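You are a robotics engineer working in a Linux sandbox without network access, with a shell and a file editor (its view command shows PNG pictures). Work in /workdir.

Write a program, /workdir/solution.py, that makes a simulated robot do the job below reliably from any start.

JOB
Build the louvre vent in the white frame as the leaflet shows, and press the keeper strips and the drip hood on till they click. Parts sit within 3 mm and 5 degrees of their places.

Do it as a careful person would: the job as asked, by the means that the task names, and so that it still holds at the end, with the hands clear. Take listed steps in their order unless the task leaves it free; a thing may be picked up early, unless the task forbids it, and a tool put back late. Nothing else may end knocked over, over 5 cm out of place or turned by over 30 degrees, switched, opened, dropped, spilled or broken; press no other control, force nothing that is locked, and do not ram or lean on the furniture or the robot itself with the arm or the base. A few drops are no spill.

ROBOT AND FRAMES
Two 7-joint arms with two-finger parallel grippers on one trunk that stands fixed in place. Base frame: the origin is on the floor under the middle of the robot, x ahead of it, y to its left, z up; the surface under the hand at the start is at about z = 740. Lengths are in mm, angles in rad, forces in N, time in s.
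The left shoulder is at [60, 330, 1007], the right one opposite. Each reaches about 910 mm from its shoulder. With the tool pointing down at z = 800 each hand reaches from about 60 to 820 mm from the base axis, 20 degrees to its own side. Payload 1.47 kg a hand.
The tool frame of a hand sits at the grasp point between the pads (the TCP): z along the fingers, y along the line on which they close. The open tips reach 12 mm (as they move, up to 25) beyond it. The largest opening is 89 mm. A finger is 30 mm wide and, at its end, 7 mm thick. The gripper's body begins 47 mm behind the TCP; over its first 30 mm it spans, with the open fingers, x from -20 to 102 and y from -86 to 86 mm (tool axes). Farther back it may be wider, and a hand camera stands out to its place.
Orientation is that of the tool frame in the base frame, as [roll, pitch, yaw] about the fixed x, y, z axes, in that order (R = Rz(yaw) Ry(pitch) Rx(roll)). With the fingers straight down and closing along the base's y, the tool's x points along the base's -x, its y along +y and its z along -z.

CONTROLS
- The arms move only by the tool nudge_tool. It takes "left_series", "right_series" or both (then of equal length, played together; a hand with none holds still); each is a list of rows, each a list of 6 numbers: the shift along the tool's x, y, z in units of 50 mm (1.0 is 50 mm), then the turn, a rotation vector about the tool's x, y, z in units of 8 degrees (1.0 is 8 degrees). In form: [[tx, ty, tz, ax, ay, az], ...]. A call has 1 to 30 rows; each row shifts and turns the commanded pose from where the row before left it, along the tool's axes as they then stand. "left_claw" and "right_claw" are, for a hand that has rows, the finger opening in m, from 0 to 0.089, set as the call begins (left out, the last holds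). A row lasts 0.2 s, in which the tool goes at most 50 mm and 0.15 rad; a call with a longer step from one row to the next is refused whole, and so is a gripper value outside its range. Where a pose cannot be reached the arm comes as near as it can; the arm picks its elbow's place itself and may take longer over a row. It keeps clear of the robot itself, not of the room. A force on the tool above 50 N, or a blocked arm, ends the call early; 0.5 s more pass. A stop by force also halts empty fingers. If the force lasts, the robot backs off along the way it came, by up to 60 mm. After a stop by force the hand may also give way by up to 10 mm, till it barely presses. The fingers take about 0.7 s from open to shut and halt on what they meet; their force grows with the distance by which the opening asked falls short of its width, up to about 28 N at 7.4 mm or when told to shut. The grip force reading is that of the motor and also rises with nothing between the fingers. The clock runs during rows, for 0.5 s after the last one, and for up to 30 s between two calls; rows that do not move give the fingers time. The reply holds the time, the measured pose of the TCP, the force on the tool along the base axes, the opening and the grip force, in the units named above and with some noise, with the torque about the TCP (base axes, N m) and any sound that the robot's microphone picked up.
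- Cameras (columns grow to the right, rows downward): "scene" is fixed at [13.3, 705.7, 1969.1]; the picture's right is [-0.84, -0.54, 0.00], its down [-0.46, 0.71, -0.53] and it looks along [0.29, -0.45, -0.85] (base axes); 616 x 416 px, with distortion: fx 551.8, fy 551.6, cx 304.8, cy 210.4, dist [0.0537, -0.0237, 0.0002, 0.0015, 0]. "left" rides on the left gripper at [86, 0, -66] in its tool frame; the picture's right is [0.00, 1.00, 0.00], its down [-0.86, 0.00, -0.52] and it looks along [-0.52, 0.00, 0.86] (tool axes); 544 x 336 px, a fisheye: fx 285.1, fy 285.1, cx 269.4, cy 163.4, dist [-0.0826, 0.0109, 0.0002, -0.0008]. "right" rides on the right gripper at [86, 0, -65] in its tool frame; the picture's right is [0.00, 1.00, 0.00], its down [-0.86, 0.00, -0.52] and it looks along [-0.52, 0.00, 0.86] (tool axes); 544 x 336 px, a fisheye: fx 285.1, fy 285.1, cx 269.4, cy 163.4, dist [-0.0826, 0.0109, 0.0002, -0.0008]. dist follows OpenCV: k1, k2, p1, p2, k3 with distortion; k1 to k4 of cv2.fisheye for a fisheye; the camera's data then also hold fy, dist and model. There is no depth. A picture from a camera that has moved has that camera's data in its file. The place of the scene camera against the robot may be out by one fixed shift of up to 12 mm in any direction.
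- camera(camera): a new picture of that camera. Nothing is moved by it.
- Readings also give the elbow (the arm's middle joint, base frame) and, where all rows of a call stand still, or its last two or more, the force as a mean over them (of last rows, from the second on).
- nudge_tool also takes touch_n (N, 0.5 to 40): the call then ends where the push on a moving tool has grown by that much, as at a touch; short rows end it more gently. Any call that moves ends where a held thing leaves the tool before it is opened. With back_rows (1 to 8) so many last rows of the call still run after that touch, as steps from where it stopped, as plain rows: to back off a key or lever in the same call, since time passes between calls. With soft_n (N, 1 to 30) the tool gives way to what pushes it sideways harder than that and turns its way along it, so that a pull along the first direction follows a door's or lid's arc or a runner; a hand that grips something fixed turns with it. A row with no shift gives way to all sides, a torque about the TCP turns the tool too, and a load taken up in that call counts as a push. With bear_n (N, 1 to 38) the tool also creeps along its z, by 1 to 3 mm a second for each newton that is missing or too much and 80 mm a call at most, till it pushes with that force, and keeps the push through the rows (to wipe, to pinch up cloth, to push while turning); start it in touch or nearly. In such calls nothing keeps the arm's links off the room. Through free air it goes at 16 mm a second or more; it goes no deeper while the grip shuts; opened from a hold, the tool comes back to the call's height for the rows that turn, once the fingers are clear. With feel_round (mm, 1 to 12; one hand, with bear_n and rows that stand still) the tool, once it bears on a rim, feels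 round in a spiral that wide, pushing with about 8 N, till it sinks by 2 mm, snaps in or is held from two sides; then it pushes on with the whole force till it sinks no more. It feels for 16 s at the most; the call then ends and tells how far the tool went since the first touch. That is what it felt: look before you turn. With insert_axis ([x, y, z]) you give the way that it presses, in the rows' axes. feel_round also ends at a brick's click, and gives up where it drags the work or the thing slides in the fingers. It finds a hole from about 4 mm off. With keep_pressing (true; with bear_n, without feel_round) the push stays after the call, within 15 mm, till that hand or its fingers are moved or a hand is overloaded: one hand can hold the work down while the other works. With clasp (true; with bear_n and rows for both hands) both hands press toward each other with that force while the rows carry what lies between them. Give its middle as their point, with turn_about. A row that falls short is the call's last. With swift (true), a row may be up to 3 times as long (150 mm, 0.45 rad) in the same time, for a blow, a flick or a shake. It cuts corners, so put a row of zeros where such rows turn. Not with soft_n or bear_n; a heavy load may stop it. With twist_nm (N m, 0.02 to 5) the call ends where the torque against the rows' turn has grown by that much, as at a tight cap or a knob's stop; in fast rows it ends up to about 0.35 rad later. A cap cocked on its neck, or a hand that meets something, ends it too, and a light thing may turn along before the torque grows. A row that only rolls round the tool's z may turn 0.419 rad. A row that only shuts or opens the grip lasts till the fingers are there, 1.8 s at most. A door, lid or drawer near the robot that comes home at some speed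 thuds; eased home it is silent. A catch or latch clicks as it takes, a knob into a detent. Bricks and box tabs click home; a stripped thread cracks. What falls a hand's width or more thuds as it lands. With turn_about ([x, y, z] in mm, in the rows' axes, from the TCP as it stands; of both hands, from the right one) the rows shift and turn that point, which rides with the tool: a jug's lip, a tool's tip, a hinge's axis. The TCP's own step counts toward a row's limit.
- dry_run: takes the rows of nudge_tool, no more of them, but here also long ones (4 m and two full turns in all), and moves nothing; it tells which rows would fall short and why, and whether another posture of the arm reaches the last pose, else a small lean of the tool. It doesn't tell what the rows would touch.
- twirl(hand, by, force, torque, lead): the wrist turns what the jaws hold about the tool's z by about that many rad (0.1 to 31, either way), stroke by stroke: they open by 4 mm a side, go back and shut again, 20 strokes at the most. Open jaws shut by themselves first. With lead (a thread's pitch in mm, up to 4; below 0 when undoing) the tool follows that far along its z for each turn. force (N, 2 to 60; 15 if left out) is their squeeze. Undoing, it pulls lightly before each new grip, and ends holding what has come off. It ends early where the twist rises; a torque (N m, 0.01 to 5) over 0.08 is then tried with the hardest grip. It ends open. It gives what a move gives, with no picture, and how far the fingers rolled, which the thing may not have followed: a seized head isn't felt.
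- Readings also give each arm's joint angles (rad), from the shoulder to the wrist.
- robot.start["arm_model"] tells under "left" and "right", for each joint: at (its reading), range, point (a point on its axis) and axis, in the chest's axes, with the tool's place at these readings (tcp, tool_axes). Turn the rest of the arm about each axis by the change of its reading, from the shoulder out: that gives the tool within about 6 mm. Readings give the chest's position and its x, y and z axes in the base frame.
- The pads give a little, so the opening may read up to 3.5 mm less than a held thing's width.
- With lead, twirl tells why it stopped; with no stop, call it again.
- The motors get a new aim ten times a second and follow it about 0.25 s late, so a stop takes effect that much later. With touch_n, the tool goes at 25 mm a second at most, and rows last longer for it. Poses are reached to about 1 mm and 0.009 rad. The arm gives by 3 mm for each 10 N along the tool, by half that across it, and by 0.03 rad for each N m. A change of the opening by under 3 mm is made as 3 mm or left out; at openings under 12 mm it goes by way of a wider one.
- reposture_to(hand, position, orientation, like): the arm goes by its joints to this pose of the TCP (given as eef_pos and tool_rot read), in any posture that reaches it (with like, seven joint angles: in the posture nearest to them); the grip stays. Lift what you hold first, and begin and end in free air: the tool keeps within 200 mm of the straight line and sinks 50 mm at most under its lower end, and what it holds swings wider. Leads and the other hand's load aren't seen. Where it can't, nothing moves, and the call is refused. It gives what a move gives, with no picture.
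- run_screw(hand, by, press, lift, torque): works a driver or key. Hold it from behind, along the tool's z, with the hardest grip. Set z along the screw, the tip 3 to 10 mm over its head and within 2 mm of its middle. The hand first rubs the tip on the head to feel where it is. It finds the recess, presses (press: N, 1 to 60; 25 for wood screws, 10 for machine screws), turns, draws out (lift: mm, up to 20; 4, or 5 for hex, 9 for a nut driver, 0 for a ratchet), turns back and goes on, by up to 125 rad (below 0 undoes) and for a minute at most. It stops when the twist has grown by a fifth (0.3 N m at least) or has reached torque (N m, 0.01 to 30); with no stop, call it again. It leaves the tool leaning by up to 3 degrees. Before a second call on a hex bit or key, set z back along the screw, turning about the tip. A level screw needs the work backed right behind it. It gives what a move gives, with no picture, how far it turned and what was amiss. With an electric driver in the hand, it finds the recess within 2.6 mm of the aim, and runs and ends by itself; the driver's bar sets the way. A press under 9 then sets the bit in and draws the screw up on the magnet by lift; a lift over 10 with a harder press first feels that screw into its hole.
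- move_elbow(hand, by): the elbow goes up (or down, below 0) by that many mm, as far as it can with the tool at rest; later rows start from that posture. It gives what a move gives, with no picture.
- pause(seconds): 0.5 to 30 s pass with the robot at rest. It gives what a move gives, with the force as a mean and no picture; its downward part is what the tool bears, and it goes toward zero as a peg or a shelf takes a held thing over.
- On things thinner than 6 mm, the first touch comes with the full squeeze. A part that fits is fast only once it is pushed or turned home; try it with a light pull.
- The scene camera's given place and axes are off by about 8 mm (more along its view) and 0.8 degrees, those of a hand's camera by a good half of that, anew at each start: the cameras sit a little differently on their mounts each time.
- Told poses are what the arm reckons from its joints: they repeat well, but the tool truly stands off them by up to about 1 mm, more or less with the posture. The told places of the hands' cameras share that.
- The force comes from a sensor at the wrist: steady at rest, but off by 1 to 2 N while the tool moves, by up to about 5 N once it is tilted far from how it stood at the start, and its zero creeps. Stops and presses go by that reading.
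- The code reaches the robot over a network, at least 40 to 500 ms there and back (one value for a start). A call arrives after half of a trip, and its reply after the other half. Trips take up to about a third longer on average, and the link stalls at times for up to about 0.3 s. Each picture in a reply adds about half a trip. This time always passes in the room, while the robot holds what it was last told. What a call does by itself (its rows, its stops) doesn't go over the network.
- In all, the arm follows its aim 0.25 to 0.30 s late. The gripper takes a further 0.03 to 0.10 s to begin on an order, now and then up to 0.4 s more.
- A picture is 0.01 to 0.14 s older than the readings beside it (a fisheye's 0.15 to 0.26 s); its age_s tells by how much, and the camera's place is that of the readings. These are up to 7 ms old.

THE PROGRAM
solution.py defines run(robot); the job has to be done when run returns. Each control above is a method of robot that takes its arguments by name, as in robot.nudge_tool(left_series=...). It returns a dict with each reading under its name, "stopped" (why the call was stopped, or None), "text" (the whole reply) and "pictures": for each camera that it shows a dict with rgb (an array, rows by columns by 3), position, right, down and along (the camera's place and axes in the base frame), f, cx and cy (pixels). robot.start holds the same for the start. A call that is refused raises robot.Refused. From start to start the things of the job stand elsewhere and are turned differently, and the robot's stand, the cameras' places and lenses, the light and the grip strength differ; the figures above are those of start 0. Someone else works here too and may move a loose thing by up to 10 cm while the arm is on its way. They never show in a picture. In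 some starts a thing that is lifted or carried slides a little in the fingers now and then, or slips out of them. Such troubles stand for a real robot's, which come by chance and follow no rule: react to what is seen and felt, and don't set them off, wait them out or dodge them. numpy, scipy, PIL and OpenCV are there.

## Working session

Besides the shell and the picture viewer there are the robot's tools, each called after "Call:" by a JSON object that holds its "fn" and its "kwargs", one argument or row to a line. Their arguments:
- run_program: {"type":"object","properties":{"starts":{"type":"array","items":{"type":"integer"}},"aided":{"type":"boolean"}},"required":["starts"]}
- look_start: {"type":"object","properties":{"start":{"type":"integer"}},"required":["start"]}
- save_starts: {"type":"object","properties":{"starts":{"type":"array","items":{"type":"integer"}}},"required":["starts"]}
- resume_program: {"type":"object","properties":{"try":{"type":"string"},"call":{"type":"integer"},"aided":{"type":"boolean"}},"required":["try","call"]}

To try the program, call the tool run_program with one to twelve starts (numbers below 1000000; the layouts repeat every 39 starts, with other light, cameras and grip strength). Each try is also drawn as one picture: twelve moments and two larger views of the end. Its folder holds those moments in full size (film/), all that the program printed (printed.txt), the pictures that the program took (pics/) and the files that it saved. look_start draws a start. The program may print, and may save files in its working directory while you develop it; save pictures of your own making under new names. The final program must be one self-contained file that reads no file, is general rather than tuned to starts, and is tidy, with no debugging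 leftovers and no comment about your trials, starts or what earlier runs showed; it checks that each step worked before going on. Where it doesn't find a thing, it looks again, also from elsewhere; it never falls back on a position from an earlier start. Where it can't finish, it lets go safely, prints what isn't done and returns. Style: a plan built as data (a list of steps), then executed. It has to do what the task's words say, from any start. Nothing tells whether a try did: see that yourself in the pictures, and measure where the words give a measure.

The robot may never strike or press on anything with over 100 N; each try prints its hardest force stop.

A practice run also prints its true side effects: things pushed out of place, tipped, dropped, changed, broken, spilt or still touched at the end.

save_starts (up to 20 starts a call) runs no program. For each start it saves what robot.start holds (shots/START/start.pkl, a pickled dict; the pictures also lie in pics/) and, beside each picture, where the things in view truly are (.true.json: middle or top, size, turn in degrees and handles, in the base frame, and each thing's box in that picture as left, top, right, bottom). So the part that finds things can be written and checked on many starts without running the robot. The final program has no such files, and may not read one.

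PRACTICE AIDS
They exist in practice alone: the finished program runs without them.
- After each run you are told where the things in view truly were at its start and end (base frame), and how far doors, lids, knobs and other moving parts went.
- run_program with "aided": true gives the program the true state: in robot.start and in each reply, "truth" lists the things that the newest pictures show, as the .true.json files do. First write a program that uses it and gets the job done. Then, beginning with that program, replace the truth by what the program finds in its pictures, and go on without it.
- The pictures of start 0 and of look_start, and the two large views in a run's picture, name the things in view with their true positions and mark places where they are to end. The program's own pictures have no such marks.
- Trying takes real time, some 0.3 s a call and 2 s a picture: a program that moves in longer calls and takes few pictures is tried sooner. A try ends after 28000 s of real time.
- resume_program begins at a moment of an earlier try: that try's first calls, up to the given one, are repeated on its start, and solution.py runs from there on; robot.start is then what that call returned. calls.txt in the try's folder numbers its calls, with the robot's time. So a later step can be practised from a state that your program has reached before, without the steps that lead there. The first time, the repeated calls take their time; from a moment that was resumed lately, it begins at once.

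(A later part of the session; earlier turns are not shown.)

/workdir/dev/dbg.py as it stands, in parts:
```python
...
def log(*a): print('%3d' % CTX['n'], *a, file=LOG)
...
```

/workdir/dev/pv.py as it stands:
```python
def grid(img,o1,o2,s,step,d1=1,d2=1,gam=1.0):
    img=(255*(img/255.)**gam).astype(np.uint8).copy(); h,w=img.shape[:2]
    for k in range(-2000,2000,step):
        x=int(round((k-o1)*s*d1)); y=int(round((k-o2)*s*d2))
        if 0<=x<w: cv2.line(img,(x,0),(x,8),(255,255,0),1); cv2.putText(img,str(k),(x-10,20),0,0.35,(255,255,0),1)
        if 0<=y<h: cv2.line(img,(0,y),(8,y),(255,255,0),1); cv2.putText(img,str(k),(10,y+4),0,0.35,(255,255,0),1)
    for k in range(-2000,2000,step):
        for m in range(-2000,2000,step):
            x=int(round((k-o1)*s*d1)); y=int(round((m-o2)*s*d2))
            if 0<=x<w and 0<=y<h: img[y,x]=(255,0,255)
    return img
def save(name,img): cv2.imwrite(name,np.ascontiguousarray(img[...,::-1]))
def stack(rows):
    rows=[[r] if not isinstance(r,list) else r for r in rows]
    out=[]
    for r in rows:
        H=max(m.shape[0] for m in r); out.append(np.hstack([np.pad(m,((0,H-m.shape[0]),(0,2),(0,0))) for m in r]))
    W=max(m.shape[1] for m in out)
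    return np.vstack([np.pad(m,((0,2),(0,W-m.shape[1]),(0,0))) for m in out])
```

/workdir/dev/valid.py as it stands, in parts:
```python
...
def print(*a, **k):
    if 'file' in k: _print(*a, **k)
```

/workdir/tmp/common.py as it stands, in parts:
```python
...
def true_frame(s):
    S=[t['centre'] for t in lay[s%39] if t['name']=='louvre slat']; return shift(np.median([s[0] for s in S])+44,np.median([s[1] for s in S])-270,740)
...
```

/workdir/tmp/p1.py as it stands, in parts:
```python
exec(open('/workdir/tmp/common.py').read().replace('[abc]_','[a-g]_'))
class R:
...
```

Call:
{"fn": "run_program", "kwargs": {
  "starts": [119,127,149,155,124,132,135,136,151,134,122,129]
}}

```text
start 119: the program ran to its end; ended at 566 s after 330 calls; force stops 0; side effects: none; picture: runs/045_start119/film.png
truly, at the start (base frame, mm): insect screen middle [458.0, -440.0, 748.0], turned -162.0 degrees; black slat comb middle [481.0, -226.0, 767.0], turned -90.0 degrees; black slat comb middle [360.0, -28.0, 763.0], turned -2.0 degrees; louvre slat middle [381.0, 205.0, 764.0], turned -90.0 degrees; louvre slat middle [411.0, 205.0, 764.0], turned -90.0 degrees; louvre slat middle [441.0, 205.0, 764.0], turned -90.0 degrees; louvre slat middle [471.0, 205.0, 764.0], turned -90.0 degrees; louvre slat middle [501.0, 205.0, 764.0], turned -90.0 degrees; louvre slat middle [531.0, 205.0, 764.0], turned -90.0 degrees; louvre slat middle [561.0, 205.0, 764.0], turned -90.0 degrees; white keeper strip middle [602.0, 220.0, 746.0], turned -2.0 degrees; white keeper strip middle [666.0, 262.0, 746.0], turned -10.0 degrees; drip hood middle [747.0, -405.0, 747.0], turned -26.0 degrees
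truly, at the end (base frame, mm): insect screen middle [516.0, -65.0, 761.0], turned -90.0 degrees; black slat comb middle [515.0, 23.0, 777.0], turned -90.0 degrees; black slat comb middle [515.0, -154.0, 777.0], turned -90.0 degrees; louvre slat middle [599.0, -64.0, 780.0], turned -90.0 degrees; louvre slat middle [411.0, 205.0, 764.0], turned -90.0 degrees; louvre slat middle [441.0, 205.0, 764.0], turned -90.0 degrees; louvre slat middle [471.0, 205.0, 764.0], turned -90.0 degrees; louvre slat middle [501.0, 205.0, 764.0], turned -90.0 degrees; louvre slat middle [531.0, 205.0, 764.0], turned -90.0 degrees; louvre slat middle [561.0, 205.0, 764.0], turned -90.0 degrees; white keeper strip middle [602.0, 220.0, 746.0], turned -2.0 degrees; white keeper strip middle [666.0, 262.0, 746.0], turned -10.0 degrees; drip hood middle [747.0, -405.0, 747.0], turned -26.0 degrees; label middle [529.0, 465.0, 815.0], turned -90.0 degrees; mailer right front ear middle [387.0, 670.0, 741.0], turned to -0.0 degrees (shut 90.0, open 0.0); mailer right inner wall middle [471.0, 597.0, 741.0], turned to 0.0 degrees (shut 90.0, open 0.0)
truly, parts that move: mailer right front ear turns from 90 (shut) to 0 (open) degrees: -0 at the start, -0 to -0 on the way, -0 at the end; mailer right inner wall turns from 90 (shut) to 0 (open) degrees: 0 at the start, 0 to 0 on the way, 0 at the end; mailer right outer wall turns from 90 (shut) to 0 (open) degrees: 0 at the start, 0 to 0 on the way, 0 at the end
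Stopped: something keeps the hand from the slat. Not done: slide slat 1 into its slots; slide slat 2 into its slots; slide slat 3 into its slots; slide slat 4 into its slots; slide slat 5 into its slots; slide slat 6 into its slots; start the last slat in its slots by the near wall and let it slide home; press a keeper strip onto the left comb; press a keeper strip onto the right comb; press the drip hood onto the far wall

start 127: the program ran to its end; ended at 899 s after 513 calls; force stops 0; side effects: none; picture: runs/045_start127/film.png
truly, at the start (base frame, mm): insect screen middle [485.0, -402.0, 748.0], turned 115.0 degrees; black slat comb middle [481.0, -176.0, 767.0], turned -90.0 degrees; black slat comb middle [481.0, -228.0, 767.0], turned -90.0 degrees; louvre slat middle [381.0, 255.0, 764.0], turned -90.0 degrees; louvre slat middle [411.0, 255.0, 764.0], turned -90.0 degrees; louvre slat middle [441.0, 255.0, 764.0], turned -90.0 degrees; louvre slat middle [471.0, 255.0, 764.0], turned -90.0 degrees; louvre slat middle [501.0, 255.0, 764.0], turned -90.0 degrees; louvre slat middle [531.0, 255.0, 764.0], turned -90.0 degrees; louvre slat middle [561.0, 255.0, 764.0], turned -90.0 degrees; white keeper strip middle [612.0, 237.0, 746.0], turned -9.0 degrees; white keeper strip middle [678.0, 258.0, 746.0], turned -4.0 degrees; drip hood middle [669.0, -282.0, 747.0], turned -74.0 degrees
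truly, at the end (base frame, mm): insect screen middle [517.0, -15.0, 761.0], turned -90.0 degrees; black slat comb middle [516.0, 73.0, 776.0], turned -90.0 degrees; black slat comb middle [515.0, -103.0, 776.0], turned -90.0 degrees; louvre slat middle [492.0, -15.0, 779.0], turned 90.0 degrees; louvre slat middle [600.0, -16.0, 779.0], turned -90.0 degrees; louvre slat middle [573.0, -15.0, 779.0], turned 90.0 degrees; louvre slat middle [519.0, -15.0, 779.0], turned 90.0 degrees; louvre slat middle [546.0, -15.0, 779.0], turned 90.0 degrees; louvre slat middle [465.0, -16.0, 779.0], turned -90.0 degrees; louvre slat middle [438.0, -15.0, 779.0], turned -90.0 degrees; white keeper strip middle [515.0, -103.0, 803.0], turned -90.0 degrees; white keeper strip middle [516.0, 73.0, 803.0], turned 90.0 degrees; drip hood middle [632.0, -15.0, 796.0], turned -90.0 degrees; label middle [529.0, 515.0, 815.0], turned -90.0 degrees; mailer right front ear middle [387.0, 720.0, 741.0], turned to -0.0 degrees (shut 90.0, open 0.0); mailer right inner wall middle [471.0, 647.0, 741.0], turned to 0.0 degrees (shut 90.0, open 0.0)
truly, parts that move: mailer right front ear turns from 90 (shut) to 0 (open) degrees: -0 at the start, -0 to -0 on the way, -0 at the end; mailer right inner wall turns from 90 (shut) to 0 (open) degrees: 0 at the start, 0 to 0 on the way, 0 at the end; mailer right wall top turns from 90 (shut) to 0 (open) degrees: 0 at the start, 0 to 0 on the way, 0 at the end
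The louvre vent is built.

start 149: the program ran to its end; ended at 971 s after 523 calls; force stops 0; side effects: none; picture: runs/045_start149/film.png
truly, at the start (base frame, mm): insect screen middle [593.0, -279.0, 748.0], turned 147.0 degrees; black slat comb middle [631.0, -26.0, 767.0], turned -90.0 degrees; black slat comb middle [631.0, -78.0, 767.0], turned -90.0 degrees; louvre slat middle [531.0, 405.0, 764.0], turned -90.0 degrees; louvre slat middle [561.0, 405.0, 764.0], turned -90.0 degrees; louvre slat middle [591.0, 405.0, 764.0], turned -90.0 degrees; louvre slat middle [621.0, 405.0, 764.0], turned -90.0 degrees; louvre slat middle [651.0, 405.0, 764.0], turned -90.0 degrees; louvre slat middle [681.0, 405.0, 764.0], turned -90.0 degrees; louvre slat middle [711.0, 405.0, 764.0], turned -90.0 degrees; white keeper strip middle [766.0, 430.0, 746.0], turned -4.0 degrees; white keeper strip middle [917.0, 471.0, 746.0], turned -84.0 degrees; drip hood middle [818.0, -29.0, 747.0], turned 75.0 degrees; mailer right front ear middle [537.0, 870.0, 741.0], turned to -0.0 degrees (shut 90.0, open 0.0)
truly, at the end (base frame, mm): insect screen middle [666.0, 135.0, 761.0], turned 90.0 degrees; black slat comb middle [667.0, 223.0, 776.0], turned -90.0 degrees; black slat comb middle [666.0, 46.0, 776.0], turned -90.0 degrees; louvre slat middle [616.0, 135.0, 779.0], turned 90.0 degrees; louvre slat middle [697.0, 135.0, 779.0], turned 90.0 degrees; louvre slat middle [751.0, 134.0, 779.0], turned 90.0 degrees; louvre slat middle [724.0, 135.0, 779.0], turned 90.0 degrees; louvre slat middle [670.0, 135.0, 779.0], turned -90.0 degrees; louvre slat middle [643.0, 134.0, 779.0], turned -90.0 degrees; louvre slat middle [589.0,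 135.0, 779.0], turned -90.0 degrees; white keeper strip middle [666.0, 46.0, 803.0], turned -90.0 degrees; white keeper strip middle [667.0, 223.0, 803.0], turned -90.0 degrees; drip hood middle [782.0, 135.0, 796.0], turned -90.0 degrees
truly, parts that move: mailer right front ear turns from 90 (shut) to 0 (open) degrees: -0 at the start, -0 to -0 on the way, -0 at the end; mailer right inner wall turns from 90 (shut) to 0 (open) degrees: 0 at the start, 0 to 0 on the way, 0 at the end
The louvre vent is built.

start 155: the program ran to its end; ended at 1695 s after 915 calls; force stops 0; side effects: none; picture: runs/045_start155/film.png
truly, at the start (base frame, mm): insect screen middle [590.0, -326.0, 748.0], turned -175.0 degrees; black slat comb middle [631.0, -126.0, 767.0], turned -90.0 degrees; black slat comb middle [631.0, -178.0, 767.0], turned -90.0 degrees; louvre slat middle [531.0, 305.0, 764.0], turned -90.0 degrees; louvre slat middle [561.0, 305.0, 764.0], turned -90.0 degrees; louvre slat middle [591.0, 305.0, 764.0], turned -90.0 degrees; louvre slat middle [621.0, 305.0, 764.0], turned -90.0 degrees; louvre slat middle [651.0, 305.0, 764.0], turned -90.0 degrees; louvre slat middle [681.0, 305.0, 764.0], turned -90.0 degrees; louvre slat middle [711.0, 305.0, 764.0], turned -90.0 degrees; white keeper strip middle [766.0, 370.0, 746.0], turned -171.0 degrees; white keeper strip middle [891.0, 238.0, 746.0], turned 17.0 degrees; drip hood middle [738.0, -292.0, 747.0], turned 92.0 degrees; mailer right front ear middle [536.0, 770.0, 741.0], turned to -0.0 degrees (shut 90.0, open 0.0)
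truly, at the end (base frame, mm): insect screen middle [667.0, 36.0, 761.0], turned 90.0 degrees; black slat comb middle [667.0, 124.0, 776.0], turned -90.0 degrees; black slat comb middle [667.0, -53.0, 776.0], turned -90.0 degrees; louvre slat middle [724.0, 35.0, 779.0], turned -90.0 degrees; louvre slat middle [751.0, 35.0, 779.0], turned 90.0 degrees; louvre slat middle [697.0, 34.0, 779.0], turned 90.0 degrees; louvre slat middle [616.0, 35.0, 779.0], turned 90.0 degrees; louvre slat middle [670.0, 36.0, 779.0], turned 90.0 degrees; louvre slat middle [643.0, 35.0, 779.0], turned -90.0 degrees; louvre slat middle [589.0, 36.0, 779.0], turned -90.0 degrees; white keeper strip middle [667.0, -53.0, 803.0], turned -90.0 degrees; white keeper strip middle [667.0, 124.0, 803.0], turned 90.0 degrees; drip hood middle [782.0, 32.0, 795.0], turned -90.0 degrees
truly, parts that move: mailer right front ear turns from 90 (shut) to 0 (open) degrees: -0 at the start, -0 to -0 on the way, -0 at the end; mailer right inner wall turns from 90 (shut) to 0 (open) degrees: 0 at the start, 0 to 0 on the way, 0 at the end; mailer right lid wing turns from 90 (shut) to 0 (open) degrees: 0 at the start, 0 to 0 on the way, 0 at the end; mailer lid turns from 90 (shut) to 0 (open) degrees: -0 at the start, -0 to -0 on the way, -0 at the end; mailer right back ear turns from 90 (shut) to 0 (open) degrees: 0 at the start, 0 to 0 on the way, 0 at the end
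Stopped: something keeps the hand from the drip hood. Not done: press the drip hood onto the far wall

start 124: the program ran to its end; ended at 978 s after 501 calls; force stops 0; side effects: none; picture: runs/045_start124/film.png
truly, at the start (base frame, mm): insect screen middle [677.0, -447.0, 748.0], turned 13.0 degrees; black slat comb middle [581.0, -176.0, 767.0], turned -90.0 degrees; black slat comb middle [581.0, -228.0, 767.0], turned -90.0 degrees; louvre slat middle [481.0, 255.0, 764.0], turned -90.0 degrees; louvre slat middle [511.0, 255.0, 764.0], turned -90.0 degrees; louvre slat middle [541.0, 255.0, 764.0], turned -90.0 degrees; louvre slat middle [571.0, 255.0, 764.0], turned -90.0 degrees; louvre slat middle [601.0, 255.0, 764.0], turned -90.0 degrees; louvre slat middle [631.0, 255.0, 764.0], turned -90.0 degrees; louvre slat middle [661.0, 255.0, 764.0], turned -90.0 degrees; white keeper strip middle [716.0, 249.0, 746.0], turned -5.0 degrees; white keeper strip middle [869.0, 326.0, 746.0], turned 118.0 degrees; drip hood middle [867.0, -238.0, 747.0], turned 179.0 degrees; label middle [629.0, 515.0, 815.0], turned -90.0 degrees
truly, at the end (base frame, mm): insect screen middle [617.0, -15.0, 761.0], turned 90.0 degrees; black slat comb middle [617.0, 73.0, 776.0], turned -90.0 degrees; black slat comb middle [617.0, -104.0, 776.0], turned -90.0 degrees; louvre slat middle [647.0, -16.0, 779.0], turned 90.0 degrees; louvre slat middle [701.0, -16.0, 779.0], turned 90.0 degrees; louvre slat middle [674.0, -16.0, 779.0], turned -90.0 degrees; louvre slat middle [620.0, -15.0, 779.0], turned -90.0 degrees; louvre slat middle [593.0, -15.0, 779.0], turned 90.0 degrees; louvre slat middle [566.0, -15.0, 779.0], turned -90.0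 degrees; louvre slat middle [539.0, -15.0, 779.0], turned -90.0 degrees; white keeper strip middle [617.0, 73.0, 803.0], turned -90.0 degrees; white keeper strip middle [617.0, -104.0, 803.0], turned 90.0 degrees; drip hood middle [732.0, -15.0, 796.0], turned -90.0 degrees; mailer right front ear middle [487.0, 720.0, 741.0], turned to -0.0 degrees (shut 90.0, open 0.0); label middle [629.0, 515.0, 815.0], turned -90.0 degrees; mailer right inner wall middle [571.0, 647.0, 741.0], turned to 0.0 degrees (shut 90.0, open 0.0)
truly, parts that move: mailer right front ear turns from 90 (shut) to 0 (open) degrees: -0 at the start, -0 to -0 on the way, -0 at the end; mailer right inner wall turns from 90 (shut) to 0 (open) degrees: 0 at the start, 0 to 0 on the way, 0 at the end; mailer right wall top turns from 90 (shut) to 0 (open) degrees: 0 at the start, 0 to 0 on the way, 0 at the end
The louvre vent is built.

start 132: the program ran to its end; ended at 873 s after 496 calls; force stops 0; side effects: none; picture: runs/045_start132/film.png
truly, at the start (base frame, mm): insect screen middle [484.0, -300.0, 748.0], turned 55.0 degrees; black slat comb middle [481.0, -76.0, 767.0], turned -90.0 degrees; black slat comb middle [714.0, -83.0, 763.0], turned -92.0 degrees; louvre slat middle [381.0, 355.0, 764.0], turned -90.0 degrees; louvre slat middle [411.0, 355.0, 764.0], turned -90.0 degrees; louvre slat middle [441.0, 355.0, 764.0], turned -90.0 degrees; louvre slat middle [471.0, 355.0, 764.0], turned -90.0 degrees; louvre slat middle [501.0, 355.0, 764.0], turned -90.0 degrees; louvre slat middle [531.0, 355.0, 764.0], turned -90.0 degrees; louvre slat middle [561.0, 355.0, 764.0], turned -90.0 degrees; white keeper strip middle [643.0, 384.0, 746.0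], turned 12.0 degrees; white keeper strip middle [710.0, 178.0, 746.0], turned 176.0 degrees; drip hood middle [864.0, -186.0, 747.0], turned 159.0 degrees
truly, at the end (base frame, mm): insect screen middle [517.0, 85.0, 761.0], turned 90.0 degrees; black slat comb middle [517.0, 173.0, 776.0], turned -90.0 degrees; black slat comb middle [516.0, -4.0, 776.0], turned -90.0 degrees; louvre slat middle [465.0, 85.0, 779.0], turned 90.0 degrees; louvre slat middle [573.0, 85.0, 779.0], turned -90.0 degrees; louvre slat middle [546.0, 86.0, 779.0], turned -90.0 degrees; louvre slat middle [600.0, 85.0, 779.0], turned 90.0 degrees; louvre slat middle [519.0, 85.0, 779.0], turned 90.0 degrees; louvre slat middle [492.0, 85.0, 779.0], turned 90.0 degrees; louvre slat middle [438.0, 85.0, 779.0], turned 90.0 degrees; white keeper strip middle [517.0, 173.0, 803.0], turned -90.0 degrees; white keeper strip middle [516.0, -4.0, 803.0], turned 90.0 degrees; drip hood middle [632.0, 85.0, 796.0], turned -90.0 degrees; label middle [529.0, 615.0, 815.0], turned -90.0 degrees; label feeder middle [567.0, 615.0, 777.0], turned -90.0 degrees; mailer right inner wall middle [471.0, 747.0, 741.0], turned to 0.0 degrees (shut 90.0, open 0.0)
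truly, parts that move: mailer right inner wall turns from 90 (shut) to 0 (open) degrees: 0 at the start, 0 to 0 on the way, 0 at the end
The louvre vent is built.

start 135: the program ran to its end; ended at 979 s after 527 calls; force stops 0; side effects: none; picture: runs/045_start135/film.png
truly, at the start (base frame, mm): insect screen middle [480.0, -329.0, 748.0], turned -179.0 degrees; black slat comb middle [639.0, -242.0, 763.0], turned 172.0 degrees; black slat comb middle [760.0, -132.0, 763.0], turned 6.0 degrees; louvre slat middle [431.0, 305.0, 764.0], turned -90.0 degrees; louvre slat middle [461.0, 305.0, 764.0], turned -90.0 degrees; louvre slat middle [491.0, 305.0, 764.0], turned -90.0 degrees; louvre slat middle [521.0, 305.0, 764.0], turned -90.0 degrees; louvre slat middle [551.0, 305.0, 764.0], turned -90.0 degrees; louvre slat middle [581.0, 305.0, 764.0], turned -90.0 degrees; louvre slat middle [611.0, 305.0, 764.0], turned -90.0 degrees; white keeper strip middle [802.0, 321.0, 746.0], turned -102.0 degrees; white keeper strip middle [753.0, 145.0, 746.0], turned -12.0 degrees; drip hood middle [706.0, -262.0, 747.0], turned -86.0 degrees
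truly, at the end (base frame, mm): insect screen middle [567.0, 35.0, 761.0], turned -90.0 degrees; black slat comb middle [567.0, 123.0, 776.0], turned -90.0 degrees; black slat comb middle [566.0, -54.0, 776.0], turned -90.0 degrees; louvre slat middle [542.0, 34.0, 779.0], turned 90.0 degrees; louvre slat middle [623.0, 34.0, 779.0], turned -90.0 degrees; louvre slat middle [650.0, 34.0, 779.0], turned -90.0 degrees; louvre slat middle [596.0, 35.0, 779.0], turned -90.0 degrees; louvre slat middle [515.0, 35.0, 779.0], turned -90.0 degrees; louvre slat middle [569.0, 35.0, 779.0], turned 90.0 degrees; louvre slat middle [488.0, 35.0, 779.0], turned 90.0 degrees; white keeper strip middle [567.0, 123.0, 803.0], turned -90.0 degrees; white keeper strip middle [566.0, -54.0, 803.0], turned 90.0 degrees; drip hood middle [682.0, 35.0, 796.0], turned -90.0 degrees; label middle [579.0, 565.0, 815.0], turned -90.0 degrees; mailer right front ear middle [437.0, 770.0, 741.0], turned to -0.0 degrees (shut 90.0, open 0.0); mailer right inner wall middle [521.0, 697.0, 741.0], turned to 0.0 degrees (shut 90.0, open 0.0)
truly, parts that move: mailer right front ear turns from 90 (shut) to 0 (open) degrees: -0 at the start, -0 to -0 on the way, -0 at the end; mailer right inner wall turns from 90 (shut) to 0 (open) degrees: 0 at the start, 0 to 0 on the way, 0 at the end; mailer right wall top turns from 90 (shut) to 0 (open) degrees: 0 at the start, 0 to 0 on the way, 0 at the end
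The louvre vent is built.

start 136: the program ran to its end; ended at 936 s after 531 calls; force stops 0; side effects: none; picture: runs/045_start136/film.png
truly, at the start (base frame, mm): insect screen middle [552.0, -389.0, 748.0], turned -151.0 degrees; black slat comb middle [581.0, -126.0, 767.0], turned -90.0 degrees; black slat comb middle [581.0, -178.0, 767.0], turned -90.0 degrees; louvre slat middle [481.0, 305.0, 764.0], turned -90.0 degrees; louvre slat middle [511.0, 305.0, 764.0], turned -90.0 degrees; louvre slat middle [541.0, 305.0, 764.0], turned -90.0 degrees; louvre slat middle [571.0, 305.0, 764.0], turned -90.0 degrees; louvre slat middle [601.0, 305.0, 764.0], turned -90.0 degrees; louvre slat middle [631.0, 305.0, 764.0], turned -90.0 degrees; louvre slat middle [661.0, 305.0, 764.0], turned -90.0 degrees; white keeper strip middle [706.0, 286.0, 746.0], turned 0.0 degrees; white keeper strip middle [798.0, 307.0, 746.0], turned -180.0 degrees; drip hood middle [852.0, -291.0, 747.0], turned -157.0 degrees; mailer right front ear middle [487.0, 770.0, 741.0], turned to -0.0 degrees (shut 90.0, open 0.0); label middle [629.0, 565.0, 815.0], turned -90.0 degrees; mailer right inner wall middle [571.0, 697.0, 741.0], turned to 0.0 degrees (shut 90.0, open 0.0)
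truly, at the end (base frame, mm): insect screen middle [617.0, 35.0, 761.0], turned -90.0 degrees; black slat comb middle [617.0, 123.0, 776.0], turned -90.0 degrees; black slat comb middle [617.0, -53.0, 776.0], turned -90.0 degrees; louvre slat middle [539.0, 35.0, 779.0], turned -90.0 degrees; louvre slat middle [620.0, 35.0, 779.0], turned -90.0 degrees; louvre slat middle [701.0, 35.0, 779.0], turned -90.0 degrees; louvre slat middle [674.0, 35.0, 779.0], turned -90.0 degrees; louvre slat middle [647.0, 34.0, 779.0], turned -90.0 degrees; louvre slat middle [566.0, 34.0, 779.0], turned 90.0 degrees; louvre slat middle [593.0, 34.0, 779.0], turned 90.0 degrees; white keeper strip middle [814.0, 296.0, 749.0], turned 17.0 degrees; white keeper strip middle [617.0, 123.0, 803.0], turned 90.0 degrees; drip hood middle [852.0, -291.0, 747.0], turned -157.0 degrees; label middle [629.0, 565.0, 815.0], turned -90.0 degrees; mailer right front ear middle [487.0, 770.0, 741.0], turned to -0.0 degrees (shut 90.0, open 0.0)
truly, parts that move: mailer right front ear turns from 90 (shut) to 0 (open) degrees: -0 at the start, -0 to -0 on the way, -0 at the end; mailer right inner wall turns from 90 (shut) to 0 (open) degrees: 0 at the start, 0 to 0 on the way, 0 at the end
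Stopped: something keeps the hand from the keeper strip. Not done: press a keeper strip onto the right comb; press the drip hood onto the far wall

start 151: the program ran to its end; ended at 1954 s after 1192 calls; force stops 0; side effects: none; picture: runs/045_start151/film.png
truly, at the start (base frame, mm): insect screen middle [520.0, -470.0, 748.0], turned 1.0 degrees; black slat comb middle [581.0, -226.0, 767.0], turned -90.0 degrees; black slat comb middle [581.0, -278.0, 767.0], turned -90.0 degrees; louvre slat middle [481.0, 205.0, 764.0], turned -90.0 degrees; louvre slat middle [511.0, 205.0, 764.0], turned -90.0 degrees; louvre slat middle [541.0, 205.0, 764.0], turned -90.0 degrees; louvre slat middle [571.0, 205.0, 764.0], turned -90.0 degrees; louvre slat middle [601.0, 205.0, 764.0], turned -90.0 degrees; louvre slat middle [631.0, 205.0, 764.0], turned -90.0 degrees; louvre slat middle [661.0, 205.0, 764.0], turned -90.0 degrees; white keeper strip middle [710.0, 230.0, 746.0], turned -4.0 degrees; white keeper strip middle [886.0, 193.0, 746.0], turned -71.0 degrees; drip hood middle [733.0, -370.0, 747.0], turned -6.0 degrees; label middle [629.0, 465.0, 815.0], turned -90.0 degrees; label feeder middle [667.0, 465.0, 777.0], turned -90.0 degrees
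truly, at the end (base frame, mm): 
truly, parts that move: mailer right front ear turns from 90 (shut) to 0 (open) degrees: -0 at the start, -0 to -0 on the way, -0 at the end; mailer right inner wall turns from 90 (shut) to 0 (open) degrees: 0 at the start, 0 to 0 on the way, 0 at the end
Stopped: the keeper strip does not go in. Not done: press a keeper strip onto the left comb; press a keeper strip onto the right comb; press the drip hood onto the far wall

start 134: the program ran to its end; ended at 1201 s after 712 calls; force stops 0; side effects: none; picture: runs/045_start134/film.png
truly, at the start (base frame, mm): insect screen middle [471.0, -361.0, 748.0], turned -12.0 degrees; black slat comb middle [531.0, -126.0, 767.0], turned -90.0 degrees; black slat comb middle [620.0, -258.0, 763.0], turned 165.0 degrees; louvre slat middle [431.0, 305.0, 764.0], turned -90.0 degrees; louvre slat middle [461.0, 305.0, 764.0], turned -90.0 degrees; louvre slat middle [491.0, 305.0, 764.0], turned -90.0 degrees; louvre slat middle [521.0, 305.0, 764.0], turned -90.0 degrees; louvre slat middle [551.0, 305.0, 764.0], turned -90.0 degrees; louvre slat middle [581.0, 305.0, 764.0], turned -90.0 degrees; louvre slat middle [611.0, 305.0, 764.0], turned -90.0 degrees; white keeper strip middle [680.0, 299.0, 746.0], turned -15.0 degrees; white keeper strip middle [716.0, 27.0, 746.0], turned 177.0 degrees; drip hood middle [738.0, -255.0, 747.0], turned 100.0 degrees
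truly, at the end (base frame, mm): insect screen middle [483.0, -364.0, 748.0], turned -12.0 degrees; black slat comb middle [531.0, -126.0, 767.0], turned -90.0 degrees; black slat comb middle [620.0, -258.0, 763.0], turned 165.0 degrees; louvre slat middle [431.0, 305.0, 764.0], turned -90.0 degrees; louvre slat middle [461.0, 305.0, 764.0], turned -90.0 degrees; louvre slat middle [491.0, 305.0, 764.0], turned -90.0 degrees; louvre slat middle [521.0, 305.0, 764.0], turned -90.0 degrees; louvre slat middle [551.0, 305.0, 764.0], turned -90.0 degrees; louvre slat middle [581.0, 305.0, 764.0], turned -90.0 degrees; louvre slat middle [611.0, 305.0, 764.0], turned -90.0 degrees; white keeper strip middle [680.0, 299.0, 746.0], turned -15.0 degrees; white keeper strip middle [716.0, 27.0, 746.0], turned 177.0 degrees; drip hood middle [738.0, -255.0, 747.0], turned 100.0 degrees; label middle [579.0, 565.0, 815.0], turned -90.0 degrees; mailer right front ear middle [437.0, 770.0, 741.0], turned to -0.0 degrees (shut 90.0, open 0.0); mailer right inner wall middle [521.0, 697.0, 741.0], turned to 0.0 degrees (shut 90.0, open 0.0)
truly, parts that move: mailer right front ear turns from 90 (shut) to 0 (open) degrees: -0 at the start, -0 to -0 on the way, -0 at the end; mailer right inner wall turns from 90 (shut) to 0 (open) degrees: 0 at the start, 0 to 0 on the way, 0 at the end; mailer right wall top turns from 90 (shut) to 0 (open) degrees: 0 at the start, 0 to 0 on the way, 0 at the end
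Stopped: the screen does not go in. Not done: lay the insect screen into the frame; stand a comb along the left wall; stand a comb along the right wall; slide slat 1 into its slots; slide slat 2 into its slots; slide slat 3 into its slots; slide slat 4 into its slots; slide slat 5 into its slots; slide slat 6 into its slots; start the last slat in its slots by the near wall and let it slide home; press a keeper strip onto the left comb; press a keeper strip onto the right comb; press the drip hood onto the far wall

start 122: the program ran to its end; ended at 913 s after 516 calls; force stops 0; side effects: none; picture: runs/045_start122/film.png
truly, at the start (base frame, mm): insect screen middle [574.0, -287.0, 748.0], turned -179.0 degrees; black slat comb middle [481.0, -76.0, 767.0], turned -90.0 degrees; black slat comb middle [481.0, -128.0, 767.0], turned -90.0 degrees; louvre slat middle [381.0, 355.0, 764.0], turned -90.0 degrees; louvre slat middle [411.0, 355.0, 764.0], turned -90.0 degrees; louvre slat middle [441.0, 355.0, 764.0], turned -90.0 degrees; louvre slat middle [471.0, 355.0, 764.0], turned -90.0 degrees; louvre slat middle [501.0, 355.0, 764.0], turned -90.0 degrees; louvre slat middle [531.0, 355.0, 764.0], turned -90.0 degrees; louvre slat middle [561.0, 355.0, 764.0], turned -90.0 degrees; white keeper strip middle [610.0, 384.0, 746.0], turned 5.0 degrees; white keeper strip middle [789.0, 375.0, 746.0], turned 179.0 degrees; drip hood middle [689.0, -171.0, 747.0], turned 95.0 degrees
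truly, at the end (base frame, mm): insect screen middle [517.0, 86.0, 761.0], turned 90.0 degrees; black slat comb middle [517.0, 174.0, 776.0], turned -90.0 degrees; black slat comb middle [516.0, -4.0, 776.0], turned -90.0 degrees; louvre slat middle [438.0, 84.0, 779.0], turned -90.0 degrees; louvre slat middle [519.0, 84.0, 779.0], turned -90.0 degrees; louvre slat middle [600.0, 86.0, 779.0], turned 90.0 degrees; louvre slat middle [573.0, 86.0, 779.0], turned 90.0 degrees; louvre slat middle [546.0, 85.0, 779.0], turned 90.0 degrees; louvre slat middle [492.0, 85.0, 779.0], turned 90.0 degrees; louvre slat middle [465.0, 84.0, 779.0], turned -90.0 degrees; white keeper strip middle [516.0, -4.0, 803.0], turned 90.0 degrees; white keeper strip middle [517.0, 174.0, 803.0], turned -90.0 degrees; drip hood middle [632.0, 85.0, 796.0], turned -90.0 degrees; label middle [529.0, 615.0, 815.0], turned -90.0 degrees; label feeder middle [567.0, 615.0, 777.0], turned -90.0 degrees; mailer right inner wall middle [471.0, 747.0, 741.0], turned to 0.0 degrees (shut 90.0, open 0.0)
truly, parts that move: mailer right inner wall turns from 90 (shut) to 0 (open) degrees: 0 at the start, 0 to 0 on the way, 0 at the end; mailer right front ear turns from 90 (shut) to 0 (open) degrees: -0 at the start, -0 to -0 on the way, -0 at the end
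The louvre vent is built.

start 129: the program ran to its end; ended at 1059 s after 502 calls; force stops 0; side effects: none; picture: runs/045_start129/film.png
truly, at the start (base frame, mm): insect screen middle [533.0, -399.0, 748.0], turned 10.0 degrees; black slat comb middle [531.0, -126.0, 767.0], turned -90.0 degrees; black slat comb middle [531.0, -178.0, 767.0], turned -90.0 degrees; louvre slat middle [431.0, 305.0, 764.0], turned -90.0 degrees; louvre slat middle [461.0, 305.0, 764.0], turned -90.0 degrees; louvre slat middle [491.0, 305.0, 764.0], turned -90.0 degrees; louvre slat middle [521.0, 305.0, 764.0], turned -90.0 degrees; louvre slat middle [551.0, 305.0, 764.0], turned -90.0 degrees; louvre slat middle [581.0, 305.0, 764.0], turned -90.0 degrees; louvre slat middle [611.0, 305.0, 764.0], turned -90.0 degrees; white keeper strip middle [666.0, 327.0, 746.0], turned 3.0 degrees; white keeper strip middle [792.0, 422.0, 746.0], turned 176.0 degrees; drip hood middle [746.0, -201.0, 747.0], turned -84.0 degrees
truly, at the end (base frame, mm): insect screen middle [565.0, 35.0, 761.0], turned 90.0 degrees; black slat comb middle [565.0, -54.0, 776.0], turned -90.0 degrees; black slat comb middle [566.0, 123.0, 776.0], turned -90.0 degrees; louvre slat middle [515.0, 35.0, 779.0], turned -90.0 degrees; louvre slat middle [650.0, 35.0, 779.0], turned -90.0 degrees; louvre slat middle [623.0, 34.0, 779.0], turned -90.0 degrees; louvre slat middle [596.0, 35.0, 779.0], turned 90.0 degrees; louvre slat middle [569.0, 36.0, 779.0], turned -90.0 degrees; louvre slat middle [488.0, 35.0, 779.0], turned 90.0 degrees; louvre slat middle [542.0, 34.0, 779.0], turned 90.0 degrees; white keeper strip middle [565.0, -54.0, 803.0], turned -90.0 degrees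; white keeper strip middle [566.0, 123.0, 803.0], turned 90.0 degrees; drip hood middle [682.0, 35.0, 796.0], turned -90.0 degrees; label middle [579.0, 565.0, 815.0], turned -90.0 degrees; mailer right front ear middle [437.0, 770.0, 741.0], turned to -0.0 degrees (shut 90.0, open 0.0); mailer right inner wall middle [521.0, 697.0, 741.0], turned to 0.0 degrees (shut 90.0, open 0.0)
truly, parts that move: mailer right front ear turns from 90 (shut) to 0 (open) degrees: -0 at the start, -0 to -0 on the way, -0 at the end; mailer right inner wall turns from 90 (shut) to 0 (open) degrees: 0 at the start, 0 to 0 on the way, 0 at the end
The louvre vent is built.
```

```bash
cd /workdir; for s in 119 134; do echo "#### $s"; grep -n "" runs/045_start$s/log.txt | awk -v s=$s 'NR>=1' | cut -c1-200 | sed -n "$( [ $s = 119 ] && echo 42,85 || echo 1,48 )p"; done
```

```text
#### 119
42:176 == slide slat 1 into its slots t 323.2
43:176  plan (382.3 209.7 744.8|90.6) left grasp(0 0 43|lean -0 -0|yaw 180) lean 0 1.2s
44:181  confirm True [-0.96 -0.02  0.   -0.  ] sup [0.66 0.69 0.64 0.47 0.35 0.67 0.64] 0.65 106
45:188     STOP stopped in row 1 (left hand): the held thing left the tool; the commanded pose is now the measured one
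46:188    TROUBLE in pick_up the left hand was stopped: stopped in row 1 (left hand): the held thing left the tool; the commanded pose is now the measured one
47:189 == slide slat 1 into its slots t 344.2
48:189  plan (382.3 208.8 744.8|90.6) left grasp(0 0 43|lean -0 -0|yaw 180) lean 0 1.1s
49:194  confirm True [-0.41 -0.25  0.   -0.  ] sup [0.74 0.74 0.63 0.74 0.36 0.74 0.72] 0.75 106
50:201  picked gap 2.8 grip 24.7
51:208    at [ 0.   -0.39 39.25] F [ 0.4  -1.54  2.71] M [-70. -21.  -3.]
52:208  lead_in -> -21.370716909495975 [ 0.   -0.39 39.25] F [-0.3  0.2  2.6]
53:216    at [-0.08 -1.6  38.54] F [-0.91 -1.98  2.15] M [-90. -10. -19.]
54:216  lead_in -> -9.685845556847045 [-0.08 -1.6  38.54] F [ 0.5 -0.8  2.2]
55:224    at [-0.41 -1.31 39.28] F [ 0.3  -1.83  2.26] M [-50.  17.  12.]
56:224  lead_in -> 16.915008299753577 [-0.41 -1.31 39.28] F [0.2 0.2 2.1]
57:232    at [-0.83 -1.42 37.95] F [-0.21 -1.61  1.43] M [ 1. 52. 12.]
58:232  lead_in -> 52.4256580662298 [-0.83 -1.42 37.95] F [ 0.2 -0.5  1.5]
59:240    at [-0.46 -1.5  39.74] F [ 0.3  -1.53  2.35] M [-90.  -7.  -5.]
60:240  lead_in -> -7.230784052515729 [-0.46 -1.5  39.74] F [-0.2  0.2  2.2]
61:249    at [-0.8  -4.79 -0.46] F [ 0.4  -0.42  0.07] M [-69.  72.  38.]
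62:249  lead_in -> None [-0.8  -4.79 -0.46] F [ 0.3  0.1 -0.3]
63:257   stroke 0 N short -5.2 [ 0.  0. 38.]
64:257    TROUBLE in attempt the slat has been lost
65:257 == slide slat 1 into its slots t 446.8
66:257  plan (609.1 -57.9 764.5|90.7) left grasp(0 0 43|lean -0 -0|yaw 180) lean 0 1.3s
67:262  confirm True [  1.12 -11.56  -0.     0.01] sup [0.65 0.4  0.65 0.41 0.9  0.61 0.61] 0.33 70
68:262  plan (618.6 -56.7 771.2|90.8) left grasp(0 0 48|lean -0 -0|yaw 180) lean 0 1.2s
69:265  confirm True [-0.12 -0.5  -0.   -0.  ] sup [0.91 0.59 0.5  0.58 0.49 0.58 0.51] 0.96 70
70:272    TROUBLE in pick_up the part is not in the fingers
71:273 == slide slat 1 into its slots t 470.7
72:273  plan (619.0 -56.8 771.4|90.8) left grasp(0 0 48|lean -0 -0|yaw 180) lean 0 1.3s
73:278  confirm True [-14.36   3.07   0.    -0.15] sup [0.82 0.67 0.51 0.67 0.4  0.54 0.84] 0.59 70
74:278  plan (616.6 -71.2 769.7|90.6) left grasp(0 0 43|lean -0 -0|yaw 180) lean 0 1.3s
75:281  confirm True [ 0.07  0.63  0.   -0.  ] sup [0.89 0.72 0.6  0.72 0.6  0.63 0.57] 0.89 72
76:287    TROUBLE in pick_up something keeps the hand from the slat
77:287 == slide slat 1 into its slots t 492.5
78:287  plan (616.1 -71.1 769.3|90.6) left grasp(0 0 43|lean -0 -0|yaw 180) lean 0 1.3s
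79:292  confirm True [ 3.67 -1.39  0.   -0.01] sup [0.8  0.64 0.86 0.6  0.6  0.63 0.6 ] 0.84 72
80:297    TROUBLE in pick_up something keeps the hand from the slat
81:297 == slide slat 1 into its slots t 509.8
82:297  plan (617.2 -67.4 770.1|90.6) left grasp(0 0 43|lean -0 -0|yaw 180) lean 0 1.3s
83:302  confirm True [ 4.33 -0.31 -0.    0.12] sup [0.91 0.6  0.57 0.61 0.57 0.55 0.55] 0.87 71
84:307    TROUBLE in pick_up something keeps the hand from the slat
85:307 == slide slat 1 into its slots t 526.7
#### 134
1: 15     other posture [ 0.19  0.08 -0.28  1.64 -0.07  1.68  2.79] [ 0.06  0.08 -0.13  1.64 -0.08  1.68  2.8 ]
2: 26 search frame 8 1.7s 0.34(551.8 37.2 740.0|1.1) 0.22(323.5 34.8 740.0|179.7)
3: 64 calibrate (563.6 30.2 740.2|-0.5) sup [0.66 0.66 0.66 0.66 0.66 0.66 0.78] [-0.12 -0.12 -0.49 -0.01  0.17 -0.13 -0.  ] [ 0.53 -0.    0.03 -0.01 -0.01  0.    0.  ] 16s
4: 64 search leaflet 20 4.3s 0.65(816.6 95.1 740.2|-74.3) 0.22(946.4 77.3 740.2|138.8)
5: 85 edge -197.50000000000006
6: 85 search screen 26 2.3s 0.57(467.8 -363.4 740.2|77.5)
7: 85 search comb 26 6.5s 0.46(527.4 -131.0 744.2|-0.5) 0.38(615.7 -263.9 740.2|-105.7) 0.22(365.4 -579.7 744.2|89.6)
8: 85 search keeper strip 26 1.4s 0.56(679.8 292.8 740.2|74.6) 0.42(713.6 20.7 740.2|86.5)
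9: 85 search drip hood 26 2.9s 0.25(739.9 -262.1 740.2|99.5) 0.17(651.5 653.2 740.2|-172.8)
10: 85 search slat 26 5.5s 0.58(461.2 301.3 745.2|89.5) 0.56(551.3 300.5 745.2|89.4) 0.52(581.3 300.1 745.2|89.4) 0.51(521.3 300.8 745.2|89.4) 0.49(430.1 301.6 745.2|90.2) 0.49(490.4 300.9 745.2|90.3)
11: 85 == lay the insect screen into the frame t 154.0
12: 85  plan (467.8 -363.4 740.2|77.5) right grasp(0 0 30|lean -0 -0|yaw -90) lean 0 0.1s
13: 88  confirm True [-0.83 -4.06  0.   -0.  ] sup [0.84 0.71 0.84 0.71 0.7  0.47 0.81] 0.83 441
14: 90     other posture [ 0.05 -0.06 -0.13  2.39 -0.01  0.81  0.14] [-0.11 -0.06  0.03  2.39  0.    0.81  0.13]
15: 95  picked gap 4.0 grip 25.1
16:101    at [-0.19  0.88 43.18] F [-0.5 -0.   1. ] M [  71. -159.    0.]
17:104    at [-0.78  0.17 23.95] F [-1.8  -0.32  3.  ] M [ -27. -300.  -40.]
18:104  lead_in -> -300.2678790533688 [-0.78  0.17 23.95] F [1.8 0.1 2.5]
19:111    at [ 0.67  0.62 42.34] F [-0.3 -0.   1.8] M [  92. -199.   20.]
20:114    at [ 0.72  0.37 24.52] F [-0.6   0.09  2.7 ] M [   3. -270.   10.]
21:114  lead_in -> -269.98815191492275 [ 0.72  0.37 24.52] F [ 0.5 -0.2  2.1]
22:121    at [ 0.09 -0.28 42.14] F [-0.5 -0.   1.4] M [ -38. -180.  -10.]
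23:124    at [-0.03 -0.34 24.61] F [-0.8  -0.01  2.1 ] M [ -38. -240.  -50.]
24:124  lead_in -> -240.3641931586116 [-0.03 -0.34 24.61] F [ 0.8 -0.1  1.7]
25:131    at [ 0.62  0.09 42.13] F [0.4 0.2 1.1] M [-80. -51.  20.]
26:134    at [ 0.46 -0.03 25.09] F [-0.4 -0.2  2.2] M [  42. -220.    0.]
27:134  lead_in -> -219.61562121496047 [ 0.46 -0.03 25.09] F [0.7 0.  1.9]
28:141    at [-0.03 -0.3  42.39] F [-0.1 -0.2  1.4] M [111. -89.  20.]
29:144    at [ 0.58 -0.57 25.38] F [-0.3  0.2  1.9] M [ -38. -180.  -10.]
30:144  lead_in -> -180.36682606640656 [ 0.58 -0.57 25.38] F [ 0.5 -0.3  1.7]
31:151    at [-0.3  -0.14 42.59] F [-0.6   0.09  1.  ] M [ -59. -131.  -30.]
32:154    at [-0.52 -0.08 37.59] F [-0.3 -0.2  1.7] M [ -68. -171.  -60.]
33:154  lead_in -> -170.64830847671593 [-0.52 -0.08 37.59] F [0.3 0.3 1.5]
34:156    TROUBLE in build_in the screen does not go in
35:161 == lay the insect screen into the frame t 296.5
36:161  plan (471.6 -365.1 740.2|77.5) right grasp(0 0 30|lean -0 -0|yaw -90) lean 0 0.1s
37:166  confirm True [-0.15 -1.71  0.    0.  ] sup [0.78 0.69 0.78 0.69 0.72 0.78 0.51] 0.82 426
38:173  picked gap 4.0 grip 25.7
39:179    at [-0.1   0.13 43.01] F [-0.4 -0.   0.8] M [  61. -119.   10.]
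40:182    at [-0.4  -0.15 24.49] F [-0.8  -0.41  3.  ] M [  43. -290.  -40.]
41:182  lead_in -> -289.6125494891997 [-0.4  -0.15 24.49] F [1.  0.2 3. ]
42:189    at [ 0.05 -0.43 42.79] F [-0.4 -0.   1.5] M [ -89. -111.  -30.]
43:192    at [ 0.49 -0.63 24.57] F [-0.8  -0.11  2.9 ] M [ -88. -251.  -20.]
44:192  lead_in -> -250.83216032788505 [ 0.49 -0.63 24.57] F [ 0.9 -0.3  2.7]
45:199    at [-0.44  0.6  42.59] F [0.2 0.3 1.4] M [-109.  -81.   30.]
46:202    at [ 0.06  0.23 24.77] F [-0.4 -0.3  2. ] M [ -39. -150.    0.]
47:202  lead_in -> -150.36814252030402 [ 0.06  0.23 24.77] F [0.6 0.2 1.9]
48:209    at [ 0.02  0.06 42.67] F [-0.6  -0.11  1.3 ] M [  81. -159.   10.]
```

```bash
cd /workdir; export OMP_NUM_THREADS=1 OPENBLAS_NUM_THREADS=1; cat > tmp/cl.py <<'E'
exec(open('/workdir/tmp/common.py').read())
for d in sorted(glob.glob(f'/workdir/runs/{sys.argv[1]}_start*')):
    s=int(d.split('start')[1]); L=open(d+'/log.txt').read().split('\n')
    print(s,true_frame(s)[:2,3]+[1,0],*[l[4:].replace('calibrate','').replace('search frame','')[:150 if 'calib' in l else 40] for l in L if 'calibrate' in l or 'search frame' in l])
E
python3 tmp/cl.py 045; python3 tmp/cl.py 042
```

```text
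119 [516. -65.]  8 1.4s 0.40(502.2 -63.9 740.0|-1.8) 0.1  (512.3 -59.2 739.8|0.7) sup [0.67 0.66 0.64 0.66 0.72 0.73 0.78] [ 0.7   0.04  0.02 -0.04  0.01  0.03  0.  ] [-0.77 -0.05 -0.05  0.02  0.09  0.   -0.
122 [516.  85.]  8 1.4s 0.56(515.1 83.5 740.0|-0.1) 0.15  (515.9 84.8 739.6|-0.1) sup [0.91 0.91 0.91 0.91 0.91 0.91 0.91] [ 0.08  0.08 -0.04  0.03  0.    0.04 -0.  ] [ 0.04  0.06  0.02  0.01 -0.05 -0.   -0.
124 [616. -15.]  8 2.1s 0.51(607.8 -21.9 740.0|-0.8) 0.2  (615.7 -15.7 739.9|-0.0) sup [0.64 0.85 0.85 0.85 0.85 0.85 0.85] [-0.   -0.04  0.02  0.06 -0.05  0.01 -0.  ] [ 0.04 -0.02 -0.03 -0.03 -0.01 -0.08 -0
127 [516. -15.]  8 1.2s 0.70(520.4 -20.1 740.0|-0.1) 0.1  (516.2 -15.1 739.9|-0.1) sup [0.9 0.9 0.9 0.9 0.9 0.9 0.9] [ 0.01  0.14 -0.09 -0.06 -0.02  0.06  0.  ] [ 0.02  0.07  0.01  0.   -0.03  0.01 -0.  ] 16
129 [566.  35.]  8 2.0s 0.50(565.2 31.8 740.0|-0.8) 0.25  (565.7 34.9 739.6|-0.0) sup [0.84 0.84 0.84 0.84 0.84 0.84 0.84] [ 0.   -0.02 -0.04  0.1   0.01 -0.02  0.  ] [ 0.    0.04  0.04  0.02 -0.06  0.03  0.
132 [516.  85.]  8 1.3s 0.53(514.1 88.6 740.0|-0.5) 0.19  (515.7 84.9 739.9|-0.0) sup [0.91 0.91 0.91 0.91 0.91 0.91 0.91] [ 0.04  0.   -0.01 -0.01 -0.    0.02  0.  ] [ 0.1  -0.03 -0.07  0.03 -0.02  0.01  0.
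134 [566.  35.]  8 1.7s 0.34(551.8 37.2 740.0|1.1) 0.22(  (563.6 30.2 740.2|-0.5) sup [0.66 0.66 0.66 0.66 0.66 0.66 0.78] [-0.12 -0.12 -0.49 -0.01  0.17 -0.13 -0.  ] [ 0.53 -0.    0.03 -0.01 -0.01  0.    0.
135 [566.  35.]  8 2.1s 0.47(565.4 30.4 740.0|-0.5) 0.30  (565.9 34.6 739.7|0.0) sup [0.91 0.91 0.91 0.91 0.91 0.91 0.91] [ 0.07  0.04  0.04  0.08 -0.1   0.01  0.  ] [-0.   -0.01  0.09  0.02  0.05  0.    0. 
136 [616.  35.]  8 2.2s 0.58(610.5 29.6 740.0|-0.2) 0.33  (616.1 34.8 739.9|-0.0) sup [0.86 0.86 0.86 0.86 0.86 0.86 0.86] [-0.01  0.02  0.01 -0.01  0.   -0.02  0.  ] [-0.02  0.    0.01  0.03  0.   -0.01 -0.
149 [666. 135.]  8 2.4s 0.47(665.8 125.0 740.0|-3.6) 0.2  (665.8 134.9 740.2|-0.1) sup [0.53 0.8  0.9  0.9  0.9  0.9  0.9 ] [ 0.08 -0.07 -0.07 -0.02 -0.12  0.01 -0.  ] [ 0.08 -0.04 -0.06  0.01 -0.01  0.02 -0
151 [616. -65.]  8 2.2s 0.60(610.8 -66.8 740.0|0.0) 0.31  (615.9 -64.7 739.7|-0.0) sup [0.9 0.9 0.9 0.9 0.9 0.9 0.9] [ 0.13  0.   -0.11  0.02 -0.02  0.03  0.  ] [-0.13  0.03  0.03 -0.04 -0.02  0.01 -0.  ] 17
155 [666.  35.]  8 2.5s 0.66(661.1 34.0 740.0|-0.1) 0.27  (666.0 35.0 739.8|-0.0) sup [0.88 0.88 0.88 0.88 0.88 0.88 0.88] [-0.02 -0.01  0.02  0.05  0.01  0.01 -0.  ] [-0.1   0.06  0.08 -0.06  0.01 -0.04 -0.
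110 [666. 135.]  8 2.0s 0.59(667.3 140.5 740.0|0.3) 0.28  (665.8 135.1 739.9|0.0) sup [0.78 0.83 0.89 0.89 0.89 0.89 0.89] [ 0.11  0.03  0.03  0.   -0.01 -0.05 -0.  ] [-0.11  0.02  0.1  -0.04  0.06  0.07 -0.
39 [466. 135.]  8 0.9s 0.27(465.9 129.3 740.0|0.1) 0.11  (465.7 135.4 739.7|0.1) sup [0.86 0.86 0.86 0.86 0.86 0.86 0.86] [ 0.14  0.05 -0.09 -0.08 -0.    0.02  0.  ] [ 0.03 -0.13 -0.    0.08  0.1   0.09 -0.
42 [516. -15.]  8 1.3s 0.48(515.1 -20.2 740.0|-0.3) 0.2  (516.1 -15.0 739.8|-0.0) sup [0.89 0.89 0.89 0.89 0.89 0.89 0.89] [ 0.13 -0.01 -0.01 -0.05 -0.01  0.02 -0.  ] [-0.26 -0.01  0.14 -0.04  0.07  0.14 -0
43 [516.  35.]  8 1.2s 0.60(515.1 39.0 740.0|-0.2) 0.15  (516.3 34.9 739.9|-0.0) sup [0.86 0.86 0.86 0.86 0.86 0.86 0.86] [ 0.05  0.   -0.05 -0.02 -0.04 -0.02 -0.  ] [-0.01  0.04  0.03  0.03  0.1   0.02  0.
48 [516. -15.]  8 1.3s 0.29(509.0 -24.0 740.0|-3.3) 0.1  (516.0 -15.3 740.1|0.0) sup [0.45 0.65 0.88 0.88 0.88 0.88 0.88] [-0.03  0.01  0.05 -0.03  0.01  0.09 -0.  ] [-0.02  0.01  0.08  0.01  0.03  0.11 -0.
49 [516. -15.]  8 1.2s 0.50(512.1 -12.6 740.0|1.8) 0.17  (515.9 -14.7 739.7|-0.0) sup [0.9 0.9 0.9 0.9 0.9 0.9 0.9] [ 0.03  0.04 -0.02  0.07 -0.03 -0.05  0.  ] [-0.11  0.02  0.15 -0.02 -0.05  0.01  0.  ] 17
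50 [466.  85.]  8 1.2s 0.62(458.3 84.6 740.0|-0.0) 0.12  (465.8 84.7 739.7|-0.0) sup [0.75 0.91 0.91 0.91 0.91 0.91 0.91] [ 0.03  0.02 -0.01 -0.04 -0.09  0.07  0.  ] [-0.06 -0.01  0.12  0.02  0.07 -0.09 -0.
52 [516. -65.]  8 1.2s 0.51(507.6 -62.6 740.0|-0.0) 0.1  (515.9 -65.2 739.9|-0.1) sup [0.73 0.9  0.9  0.9  0.9  0.9  0.9 ] [-0.01  0.09 -0.05 -0.07 -0.03  0.09 -0.  ] [-0.   -0.02  0.01  0.05 -0.    0.02  0
53 [466. 135.]  8 1.2s 0.57(462.2 130.3 740.0|0.1) 0.14  (465.8 135.2 739.8|0.0) sup [0.91 0.91 0.91 0.91 0.91 0.91 0.91] [ 0.07  0.03 -0.06 -0.02 -0.02 -0.   -0.  ] [ 0.01 -0.    0.03  0.01 -0.02  0.01  0.
57 [566.  35.]  8 1.7s 0.56(562.0 37.1 740.0|0.1) 0.28(  (566.0 35.1 739.9|0.0) sup [0.9 0.9 0.9 0.9 0.9 0.9 0.9] [ 0.07  0.01 -0.04 -0.03 -0.02  0.02 -0.  ] [-0.02  0.07 -0.   -0.03  0.03  0.11  0.  ] 17s
77 [666.  35.]  8 2.2s 0.68(664.3 32.4 740.0|0.2) 0.24(  (665.9 34.8 739.8|-0.0) sup [0.87 0.87 0.87 0.87 0.87 0.87 0.87] [ 0.03  0.08  0.02 -0.08  0.05  0.09  0.  ] [ 0.03  0.03  0.04 -0.02 -0.04  0.02  0.
80 [516. -65.]  8 1.2s 0.61(520.4 -70.5 740.0|-0.3) 0.1  (515.7 -65.4 739.8|-0.1) sup [0.82 0.83 0.92 0.92 0.92 0.92 0.92] [ 0.05  0.07 -0.2   0.01  0.14  0.22  0.  ] [ 0.06  0.   -0.01  0.01  0.01 -0.02  0
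```

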